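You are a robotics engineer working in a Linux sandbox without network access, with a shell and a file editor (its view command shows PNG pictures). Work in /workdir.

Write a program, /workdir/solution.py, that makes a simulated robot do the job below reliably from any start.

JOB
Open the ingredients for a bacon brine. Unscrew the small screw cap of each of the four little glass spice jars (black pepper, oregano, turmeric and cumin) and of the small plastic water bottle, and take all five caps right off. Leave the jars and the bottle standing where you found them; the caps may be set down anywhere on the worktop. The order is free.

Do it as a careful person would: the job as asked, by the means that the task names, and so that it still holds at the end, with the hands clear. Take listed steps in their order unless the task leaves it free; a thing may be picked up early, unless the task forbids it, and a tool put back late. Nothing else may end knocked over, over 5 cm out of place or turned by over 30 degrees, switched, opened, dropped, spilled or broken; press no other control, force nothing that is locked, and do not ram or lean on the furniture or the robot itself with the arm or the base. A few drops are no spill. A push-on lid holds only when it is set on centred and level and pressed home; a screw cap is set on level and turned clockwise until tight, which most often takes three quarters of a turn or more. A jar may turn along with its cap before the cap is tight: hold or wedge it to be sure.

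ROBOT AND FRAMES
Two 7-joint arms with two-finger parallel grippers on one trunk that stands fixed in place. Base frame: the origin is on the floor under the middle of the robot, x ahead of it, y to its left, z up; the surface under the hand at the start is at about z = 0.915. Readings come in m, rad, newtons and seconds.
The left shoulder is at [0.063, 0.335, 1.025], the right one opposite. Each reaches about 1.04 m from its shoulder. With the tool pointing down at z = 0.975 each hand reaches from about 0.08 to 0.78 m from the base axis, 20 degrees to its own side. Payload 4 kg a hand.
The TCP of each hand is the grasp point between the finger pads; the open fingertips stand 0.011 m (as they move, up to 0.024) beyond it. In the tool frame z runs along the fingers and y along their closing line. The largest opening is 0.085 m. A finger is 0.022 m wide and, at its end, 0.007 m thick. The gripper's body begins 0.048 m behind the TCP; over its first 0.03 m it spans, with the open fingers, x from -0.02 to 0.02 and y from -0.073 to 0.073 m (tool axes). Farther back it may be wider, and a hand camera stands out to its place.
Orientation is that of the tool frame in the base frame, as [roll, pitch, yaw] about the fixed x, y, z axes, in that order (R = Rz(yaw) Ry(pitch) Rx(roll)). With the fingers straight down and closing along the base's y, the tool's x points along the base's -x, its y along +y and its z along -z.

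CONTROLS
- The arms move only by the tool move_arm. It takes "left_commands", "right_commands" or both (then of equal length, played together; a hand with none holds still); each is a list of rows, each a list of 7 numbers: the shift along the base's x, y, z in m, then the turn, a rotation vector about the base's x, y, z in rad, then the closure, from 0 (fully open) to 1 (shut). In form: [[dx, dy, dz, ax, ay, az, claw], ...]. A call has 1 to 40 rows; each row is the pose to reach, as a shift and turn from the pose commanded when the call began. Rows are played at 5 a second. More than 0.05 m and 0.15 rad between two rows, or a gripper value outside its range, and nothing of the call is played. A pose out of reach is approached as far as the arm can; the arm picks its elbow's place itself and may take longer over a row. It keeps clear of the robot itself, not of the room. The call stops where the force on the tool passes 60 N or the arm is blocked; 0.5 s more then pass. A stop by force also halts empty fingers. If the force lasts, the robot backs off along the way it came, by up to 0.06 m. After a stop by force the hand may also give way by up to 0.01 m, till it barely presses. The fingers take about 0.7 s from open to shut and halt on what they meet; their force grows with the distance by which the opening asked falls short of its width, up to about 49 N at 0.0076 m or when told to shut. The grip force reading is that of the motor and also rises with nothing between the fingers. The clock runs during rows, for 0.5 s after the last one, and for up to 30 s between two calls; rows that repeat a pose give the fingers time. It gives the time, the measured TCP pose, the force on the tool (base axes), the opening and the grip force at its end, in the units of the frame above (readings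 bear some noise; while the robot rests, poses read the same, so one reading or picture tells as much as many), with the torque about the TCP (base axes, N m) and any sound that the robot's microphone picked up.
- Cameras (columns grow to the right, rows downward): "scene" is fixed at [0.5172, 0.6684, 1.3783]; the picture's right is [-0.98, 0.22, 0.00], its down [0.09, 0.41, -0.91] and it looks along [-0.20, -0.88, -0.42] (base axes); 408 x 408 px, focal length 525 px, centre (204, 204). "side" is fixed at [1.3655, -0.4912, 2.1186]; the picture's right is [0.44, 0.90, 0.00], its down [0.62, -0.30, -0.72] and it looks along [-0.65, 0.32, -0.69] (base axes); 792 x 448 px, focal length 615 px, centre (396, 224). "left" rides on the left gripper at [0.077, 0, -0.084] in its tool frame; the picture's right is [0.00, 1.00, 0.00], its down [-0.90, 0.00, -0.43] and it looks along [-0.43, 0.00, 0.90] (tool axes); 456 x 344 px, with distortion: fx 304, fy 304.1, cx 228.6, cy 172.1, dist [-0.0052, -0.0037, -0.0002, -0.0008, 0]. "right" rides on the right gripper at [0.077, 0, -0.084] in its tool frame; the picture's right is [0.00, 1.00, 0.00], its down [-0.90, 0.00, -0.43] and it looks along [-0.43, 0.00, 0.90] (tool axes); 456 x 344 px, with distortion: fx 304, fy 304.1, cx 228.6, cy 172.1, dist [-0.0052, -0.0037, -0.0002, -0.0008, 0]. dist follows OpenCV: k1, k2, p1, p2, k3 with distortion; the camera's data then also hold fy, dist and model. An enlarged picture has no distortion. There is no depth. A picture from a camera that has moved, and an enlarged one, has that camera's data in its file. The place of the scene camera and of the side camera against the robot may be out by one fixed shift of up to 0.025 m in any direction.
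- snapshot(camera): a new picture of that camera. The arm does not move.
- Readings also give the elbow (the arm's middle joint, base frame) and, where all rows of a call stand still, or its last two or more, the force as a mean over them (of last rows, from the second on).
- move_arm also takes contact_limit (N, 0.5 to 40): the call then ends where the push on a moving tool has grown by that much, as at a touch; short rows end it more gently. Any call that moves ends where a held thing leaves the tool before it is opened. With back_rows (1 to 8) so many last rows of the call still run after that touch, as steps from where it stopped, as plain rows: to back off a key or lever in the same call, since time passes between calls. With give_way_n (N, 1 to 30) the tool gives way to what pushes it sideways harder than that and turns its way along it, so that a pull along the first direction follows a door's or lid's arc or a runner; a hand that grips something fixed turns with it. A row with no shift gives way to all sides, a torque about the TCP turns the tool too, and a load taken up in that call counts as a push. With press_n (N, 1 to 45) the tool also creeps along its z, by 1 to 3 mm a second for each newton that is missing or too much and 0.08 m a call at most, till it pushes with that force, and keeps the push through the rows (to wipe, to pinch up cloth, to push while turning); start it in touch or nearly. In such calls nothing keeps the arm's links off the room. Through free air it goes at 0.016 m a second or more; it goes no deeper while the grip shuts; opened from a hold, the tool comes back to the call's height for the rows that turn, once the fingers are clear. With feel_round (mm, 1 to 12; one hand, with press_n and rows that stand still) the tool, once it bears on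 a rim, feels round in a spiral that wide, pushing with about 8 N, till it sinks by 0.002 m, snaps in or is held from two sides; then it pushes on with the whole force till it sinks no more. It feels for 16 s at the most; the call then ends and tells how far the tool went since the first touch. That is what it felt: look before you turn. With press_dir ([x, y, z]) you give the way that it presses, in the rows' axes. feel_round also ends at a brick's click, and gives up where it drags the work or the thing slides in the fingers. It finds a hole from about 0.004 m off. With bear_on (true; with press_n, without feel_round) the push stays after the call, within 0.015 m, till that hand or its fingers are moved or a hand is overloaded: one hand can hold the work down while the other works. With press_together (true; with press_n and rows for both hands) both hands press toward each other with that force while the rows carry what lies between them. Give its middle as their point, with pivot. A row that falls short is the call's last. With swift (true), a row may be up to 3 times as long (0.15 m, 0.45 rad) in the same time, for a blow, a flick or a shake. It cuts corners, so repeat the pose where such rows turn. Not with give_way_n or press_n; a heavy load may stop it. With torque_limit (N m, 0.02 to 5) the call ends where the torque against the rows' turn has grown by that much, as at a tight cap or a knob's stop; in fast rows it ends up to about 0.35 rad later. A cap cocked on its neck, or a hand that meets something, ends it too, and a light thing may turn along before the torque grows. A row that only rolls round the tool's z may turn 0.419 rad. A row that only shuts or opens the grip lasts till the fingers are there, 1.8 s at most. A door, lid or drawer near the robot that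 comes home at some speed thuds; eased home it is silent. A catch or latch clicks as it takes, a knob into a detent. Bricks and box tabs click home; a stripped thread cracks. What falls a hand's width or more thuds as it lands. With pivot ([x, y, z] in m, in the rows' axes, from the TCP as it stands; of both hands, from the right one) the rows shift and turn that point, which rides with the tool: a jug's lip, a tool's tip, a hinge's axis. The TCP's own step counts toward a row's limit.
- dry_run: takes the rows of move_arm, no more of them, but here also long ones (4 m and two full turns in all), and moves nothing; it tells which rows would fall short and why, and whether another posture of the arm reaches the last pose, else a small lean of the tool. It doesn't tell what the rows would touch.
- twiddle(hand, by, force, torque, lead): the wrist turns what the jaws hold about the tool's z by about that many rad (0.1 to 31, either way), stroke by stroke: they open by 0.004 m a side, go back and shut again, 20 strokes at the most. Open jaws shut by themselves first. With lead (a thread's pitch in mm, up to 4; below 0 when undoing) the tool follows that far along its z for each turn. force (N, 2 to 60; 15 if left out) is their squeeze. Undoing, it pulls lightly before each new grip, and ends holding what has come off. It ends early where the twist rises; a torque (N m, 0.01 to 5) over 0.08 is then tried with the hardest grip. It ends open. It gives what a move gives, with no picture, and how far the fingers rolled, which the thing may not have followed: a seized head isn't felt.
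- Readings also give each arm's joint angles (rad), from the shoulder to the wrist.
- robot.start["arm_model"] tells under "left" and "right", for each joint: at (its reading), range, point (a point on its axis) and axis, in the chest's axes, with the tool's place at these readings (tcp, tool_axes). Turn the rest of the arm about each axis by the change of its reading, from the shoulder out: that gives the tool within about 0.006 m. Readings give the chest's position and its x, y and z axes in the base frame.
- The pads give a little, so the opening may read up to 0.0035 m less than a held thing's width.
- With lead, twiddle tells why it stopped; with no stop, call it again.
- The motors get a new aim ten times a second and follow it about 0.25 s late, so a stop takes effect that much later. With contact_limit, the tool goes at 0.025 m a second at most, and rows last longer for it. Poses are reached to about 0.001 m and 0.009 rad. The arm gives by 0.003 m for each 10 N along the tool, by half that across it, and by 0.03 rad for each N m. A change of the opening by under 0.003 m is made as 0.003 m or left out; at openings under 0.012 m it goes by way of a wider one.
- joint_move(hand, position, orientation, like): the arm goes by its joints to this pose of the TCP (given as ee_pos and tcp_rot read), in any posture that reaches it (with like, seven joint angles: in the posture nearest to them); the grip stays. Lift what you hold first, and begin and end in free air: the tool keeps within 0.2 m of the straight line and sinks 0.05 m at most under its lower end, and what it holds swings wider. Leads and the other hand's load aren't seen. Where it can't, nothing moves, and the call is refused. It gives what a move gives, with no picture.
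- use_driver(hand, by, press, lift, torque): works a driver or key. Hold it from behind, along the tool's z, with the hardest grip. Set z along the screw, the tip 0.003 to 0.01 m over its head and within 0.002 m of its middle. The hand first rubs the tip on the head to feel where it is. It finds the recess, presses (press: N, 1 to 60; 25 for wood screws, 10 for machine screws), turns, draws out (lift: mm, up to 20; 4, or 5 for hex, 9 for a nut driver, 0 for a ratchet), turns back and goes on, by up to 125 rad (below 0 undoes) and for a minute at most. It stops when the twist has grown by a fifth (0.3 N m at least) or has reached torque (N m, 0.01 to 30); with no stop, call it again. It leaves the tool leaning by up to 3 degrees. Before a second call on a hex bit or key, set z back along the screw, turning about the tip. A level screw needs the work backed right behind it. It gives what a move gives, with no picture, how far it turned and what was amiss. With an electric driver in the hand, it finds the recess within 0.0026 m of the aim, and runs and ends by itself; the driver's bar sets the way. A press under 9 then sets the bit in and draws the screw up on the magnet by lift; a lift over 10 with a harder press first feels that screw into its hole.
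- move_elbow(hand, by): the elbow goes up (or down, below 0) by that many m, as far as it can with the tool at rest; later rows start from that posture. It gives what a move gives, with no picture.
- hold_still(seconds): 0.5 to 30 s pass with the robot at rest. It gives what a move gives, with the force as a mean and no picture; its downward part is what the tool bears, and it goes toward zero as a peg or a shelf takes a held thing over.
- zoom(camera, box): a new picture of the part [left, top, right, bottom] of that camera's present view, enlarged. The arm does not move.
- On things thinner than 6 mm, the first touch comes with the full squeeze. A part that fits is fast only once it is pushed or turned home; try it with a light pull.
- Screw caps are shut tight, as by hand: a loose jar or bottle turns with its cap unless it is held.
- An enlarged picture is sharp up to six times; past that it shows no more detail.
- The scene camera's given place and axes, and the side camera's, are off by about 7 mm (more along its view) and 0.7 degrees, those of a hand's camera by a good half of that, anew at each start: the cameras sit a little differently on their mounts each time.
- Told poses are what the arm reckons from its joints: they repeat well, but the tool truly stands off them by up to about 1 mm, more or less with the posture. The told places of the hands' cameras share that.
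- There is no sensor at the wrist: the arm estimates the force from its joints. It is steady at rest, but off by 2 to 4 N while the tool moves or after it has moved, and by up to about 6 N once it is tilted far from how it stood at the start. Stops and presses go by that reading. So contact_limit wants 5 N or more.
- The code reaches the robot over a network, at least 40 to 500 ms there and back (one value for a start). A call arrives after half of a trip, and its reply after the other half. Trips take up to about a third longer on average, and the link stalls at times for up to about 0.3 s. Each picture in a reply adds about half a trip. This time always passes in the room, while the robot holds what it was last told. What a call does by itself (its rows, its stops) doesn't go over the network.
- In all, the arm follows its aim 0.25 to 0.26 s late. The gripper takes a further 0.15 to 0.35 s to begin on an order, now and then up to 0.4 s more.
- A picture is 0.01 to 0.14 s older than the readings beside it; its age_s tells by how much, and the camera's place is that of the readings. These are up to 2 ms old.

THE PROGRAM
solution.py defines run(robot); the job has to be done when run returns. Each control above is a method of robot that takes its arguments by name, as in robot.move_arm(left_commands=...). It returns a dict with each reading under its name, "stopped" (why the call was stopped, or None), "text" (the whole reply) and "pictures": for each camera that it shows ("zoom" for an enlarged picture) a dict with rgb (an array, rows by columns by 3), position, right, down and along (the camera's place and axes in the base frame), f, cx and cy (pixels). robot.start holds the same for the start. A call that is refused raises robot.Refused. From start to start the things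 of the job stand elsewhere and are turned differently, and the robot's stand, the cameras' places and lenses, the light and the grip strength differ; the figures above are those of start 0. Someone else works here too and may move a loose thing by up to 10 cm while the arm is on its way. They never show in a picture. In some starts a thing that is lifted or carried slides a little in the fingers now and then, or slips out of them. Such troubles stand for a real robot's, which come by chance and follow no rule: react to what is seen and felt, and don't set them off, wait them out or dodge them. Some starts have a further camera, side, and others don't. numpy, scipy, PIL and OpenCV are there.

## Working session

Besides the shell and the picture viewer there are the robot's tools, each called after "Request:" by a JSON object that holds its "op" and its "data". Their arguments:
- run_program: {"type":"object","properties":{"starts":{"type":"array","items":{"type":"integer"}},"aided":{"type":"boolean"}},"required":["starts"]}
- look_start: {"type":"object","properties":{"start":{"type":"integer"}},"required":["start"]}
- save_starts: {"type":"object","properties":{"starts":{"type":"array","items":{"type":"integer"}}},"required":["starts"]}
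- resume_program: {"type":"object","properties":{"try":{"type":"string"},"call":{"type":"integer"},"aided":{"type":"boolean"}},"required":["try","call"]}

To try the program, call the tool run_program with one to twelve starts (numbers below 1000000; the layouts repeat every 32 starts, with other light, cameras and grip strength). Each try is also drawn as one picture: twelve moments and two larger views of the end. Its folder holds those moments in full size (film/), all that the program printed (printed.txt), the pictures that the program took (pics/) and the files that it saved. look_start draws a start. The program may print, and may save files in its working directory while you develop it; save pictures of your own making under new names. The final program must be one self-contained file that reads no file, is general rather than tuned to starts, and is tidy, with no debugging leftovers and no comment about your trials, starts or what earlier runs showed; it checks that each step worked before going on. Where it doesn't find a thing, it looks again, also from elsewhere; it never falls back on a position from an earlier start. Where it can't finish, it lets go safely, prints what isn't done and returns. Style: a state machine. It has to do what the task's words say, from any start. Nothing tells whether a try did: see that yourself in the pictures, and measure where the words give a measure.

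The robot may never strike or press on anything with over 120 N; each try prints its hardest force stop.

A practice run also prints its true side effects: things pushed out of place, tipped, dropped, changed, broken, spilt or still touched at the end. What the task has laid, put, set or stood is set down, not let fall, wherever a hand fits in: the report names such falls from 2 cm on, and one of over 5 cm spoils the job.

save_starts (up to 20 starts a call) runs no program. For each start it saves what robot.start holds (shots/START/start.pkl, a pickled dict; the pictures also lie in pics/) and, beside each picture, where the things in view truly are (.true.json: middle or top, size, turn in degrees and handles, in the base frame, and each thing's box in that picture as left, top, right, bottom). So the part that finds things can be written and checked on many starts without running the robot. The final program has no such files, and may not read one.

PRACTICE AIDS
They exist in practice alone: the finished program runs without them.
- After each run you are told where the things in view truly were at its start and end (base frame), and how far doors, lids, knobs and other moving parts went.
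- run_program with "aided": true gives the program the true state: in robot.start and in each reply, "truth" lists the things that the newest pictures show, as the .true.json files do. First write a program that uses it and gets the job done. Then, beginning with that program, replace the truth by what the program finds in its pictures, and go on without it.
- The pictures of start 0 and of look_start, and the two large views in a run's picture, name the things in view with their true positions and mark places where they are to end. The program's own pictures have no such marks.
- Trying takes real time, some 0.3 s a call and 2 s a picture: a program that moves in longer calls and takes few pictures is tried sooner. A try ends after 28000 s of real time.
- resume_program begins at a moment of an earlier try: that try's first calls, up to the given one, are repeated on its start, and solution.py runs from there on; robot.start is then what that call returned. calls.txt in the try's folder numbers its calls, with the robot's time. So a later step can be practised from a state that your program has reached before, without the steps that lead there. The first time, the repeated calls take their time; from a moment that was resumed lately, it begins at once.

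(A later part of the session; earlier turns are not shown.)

View /workdir/dev/m1.png

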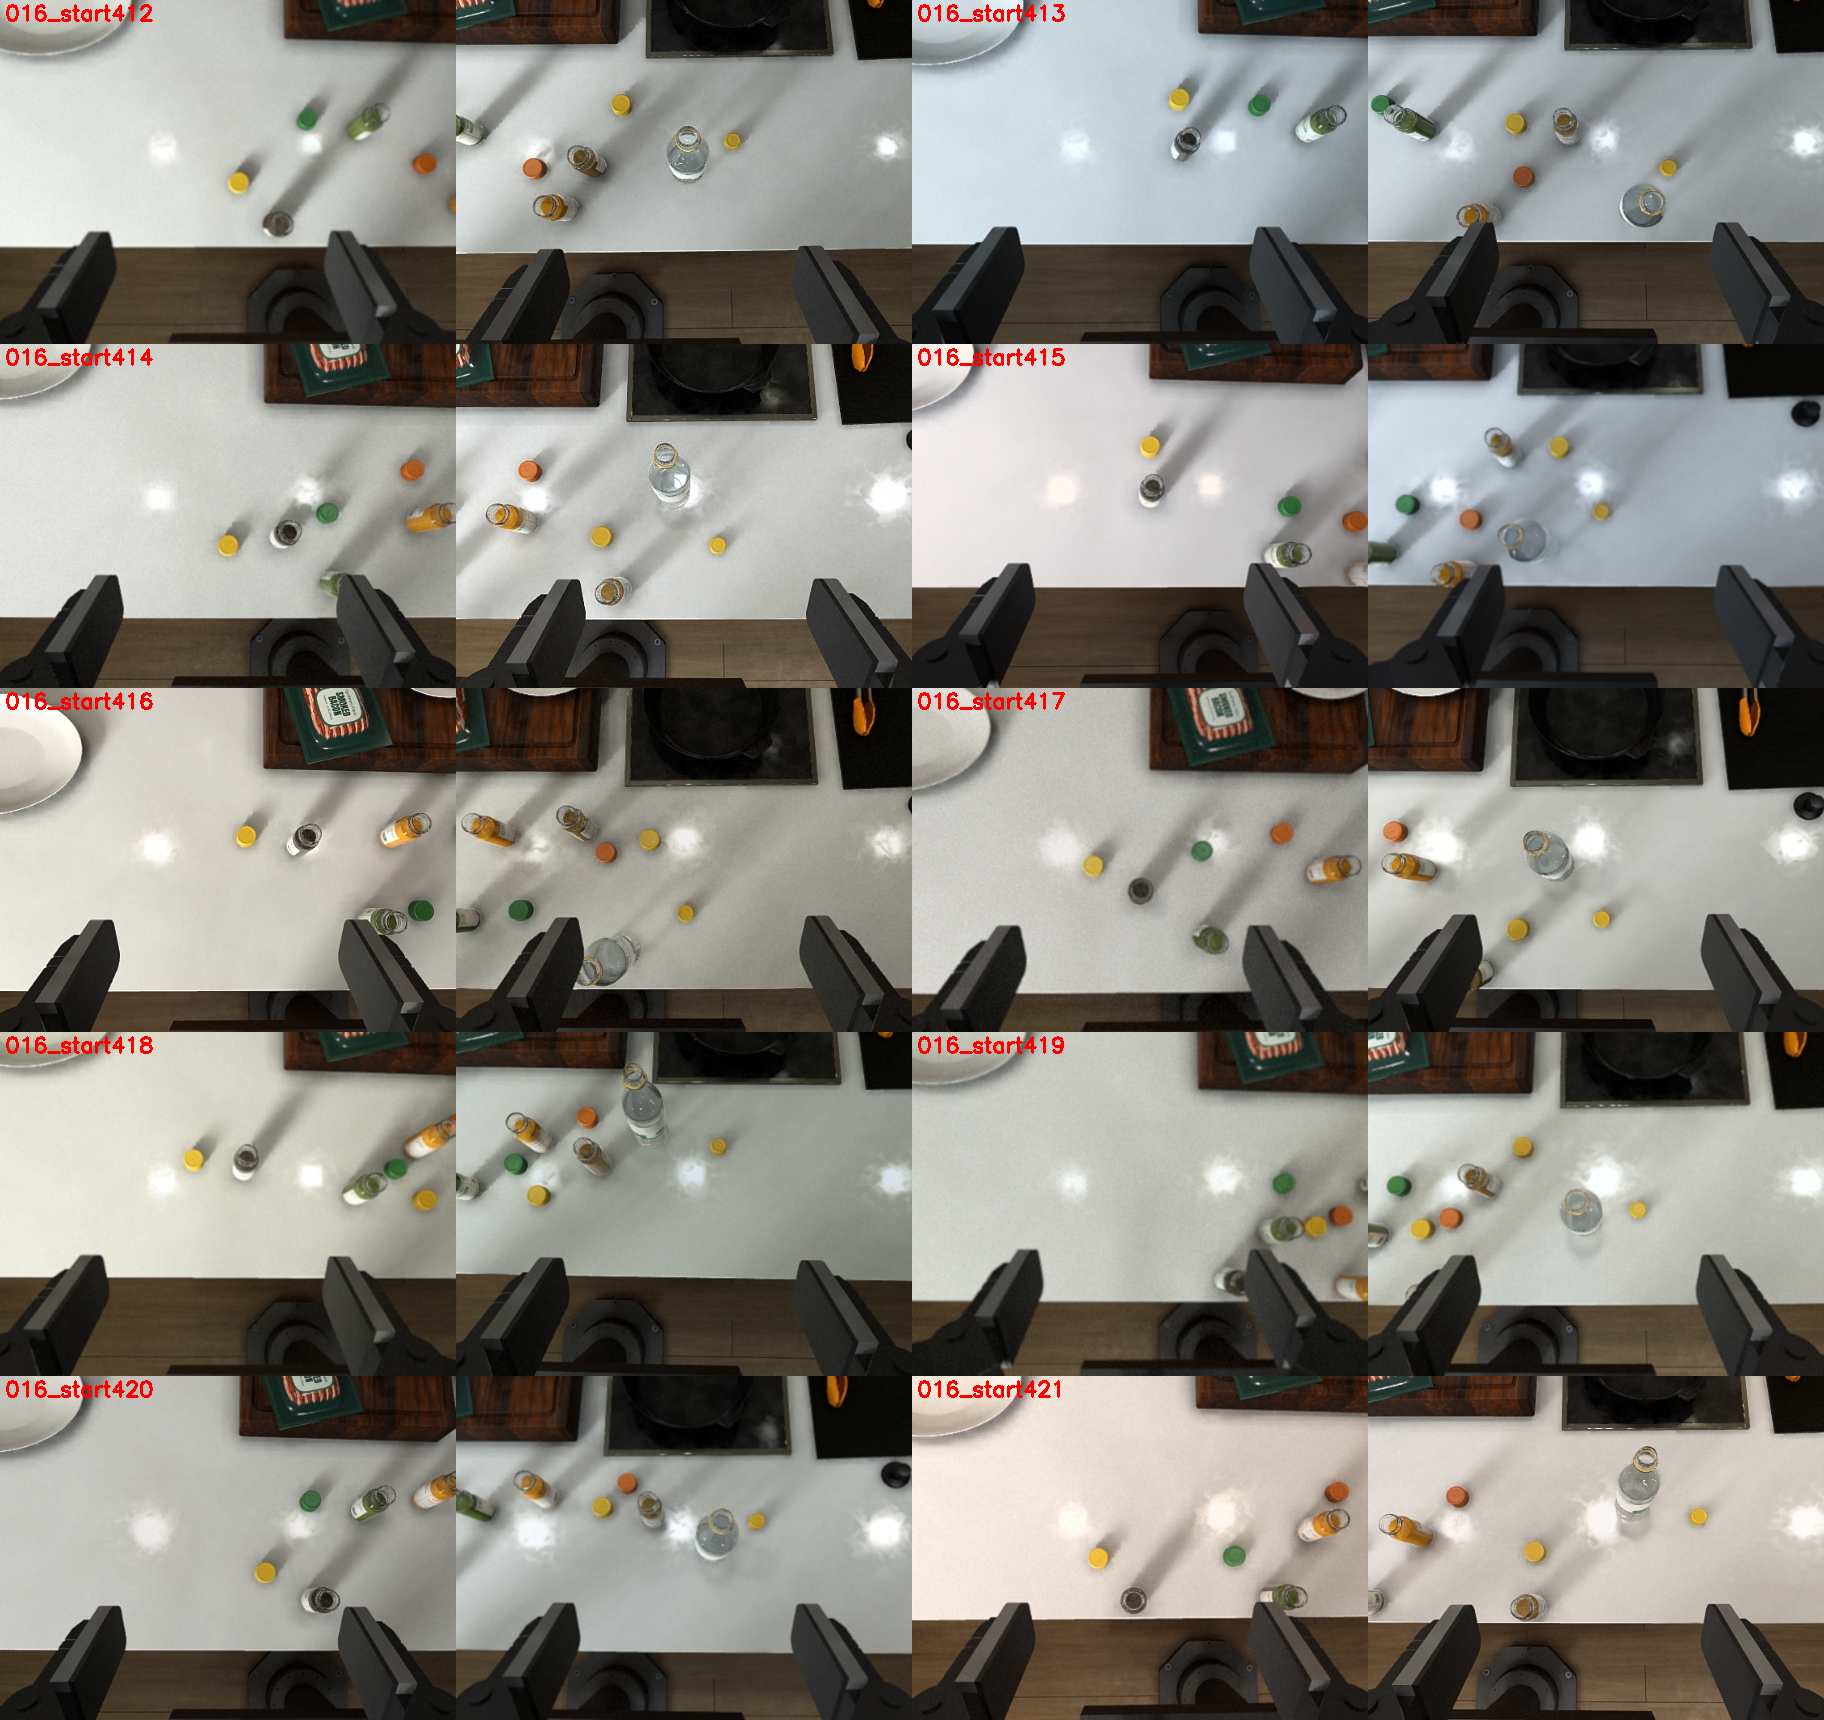

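View /workdir/dev/m2.png

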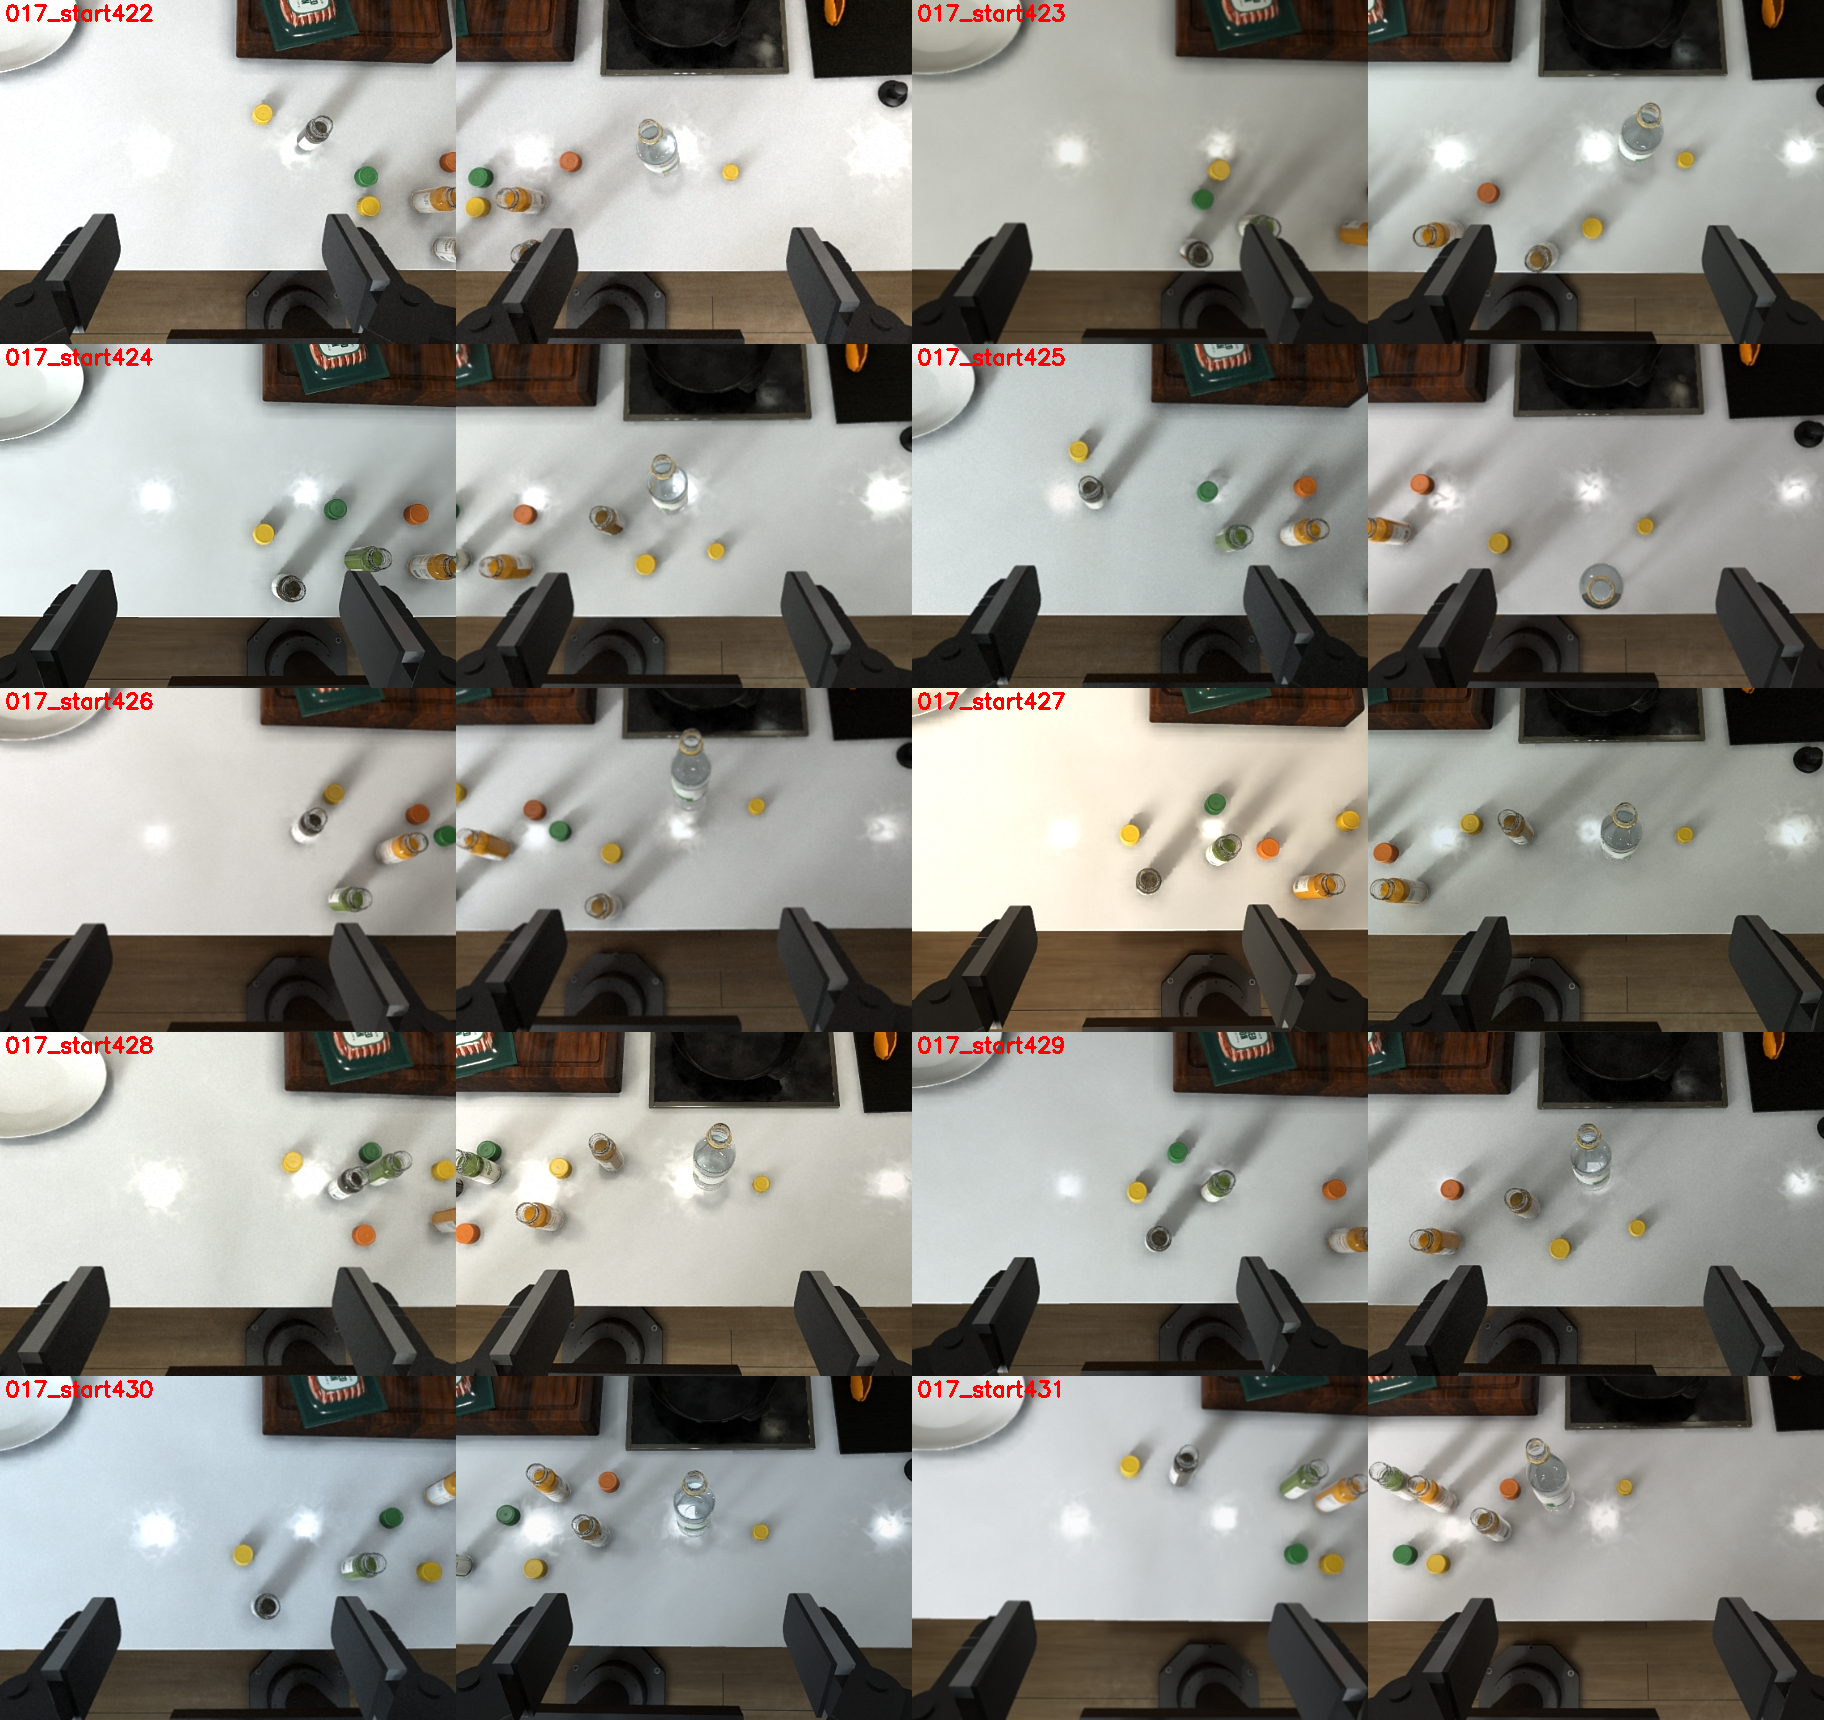

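```bash
cd /workdir && awk '$2>262 && $2<312{print $1,$2,$4}' runs/015_start409/calls.txt | tr '\n' ';'; python3 -c "import ast;ast.parse(open('solution.py').read())" && wc -l solution.py
```

```text
136 262.9 move_arm;137 265.4 move_arm;138 266.7 move_arm;139 269.2 move_arm;140 271.0 move_arm;141 273.5 move_arm;142 275.0 move_arm;143 276.4 move_arm;144 277.9 move_arm;145 279.0 dry_run;146 279.9 move_arm;147 282.0 move_arm;148 284.5 move_arm;149 285.4 move_arm;150 287.0 move_arm;151 289.9 move_arm;152 293.1 joint_move;153 294.4 move_arm;154 297.2 move_arm;155 298.1 move_arm;156 301.8 joint_move;157 303.0 hold_still;158 303.2 snapshot;159 309.7 joint_move;160 310.9 hold_still;161 311.1 snapshot;1432 solution.py
```

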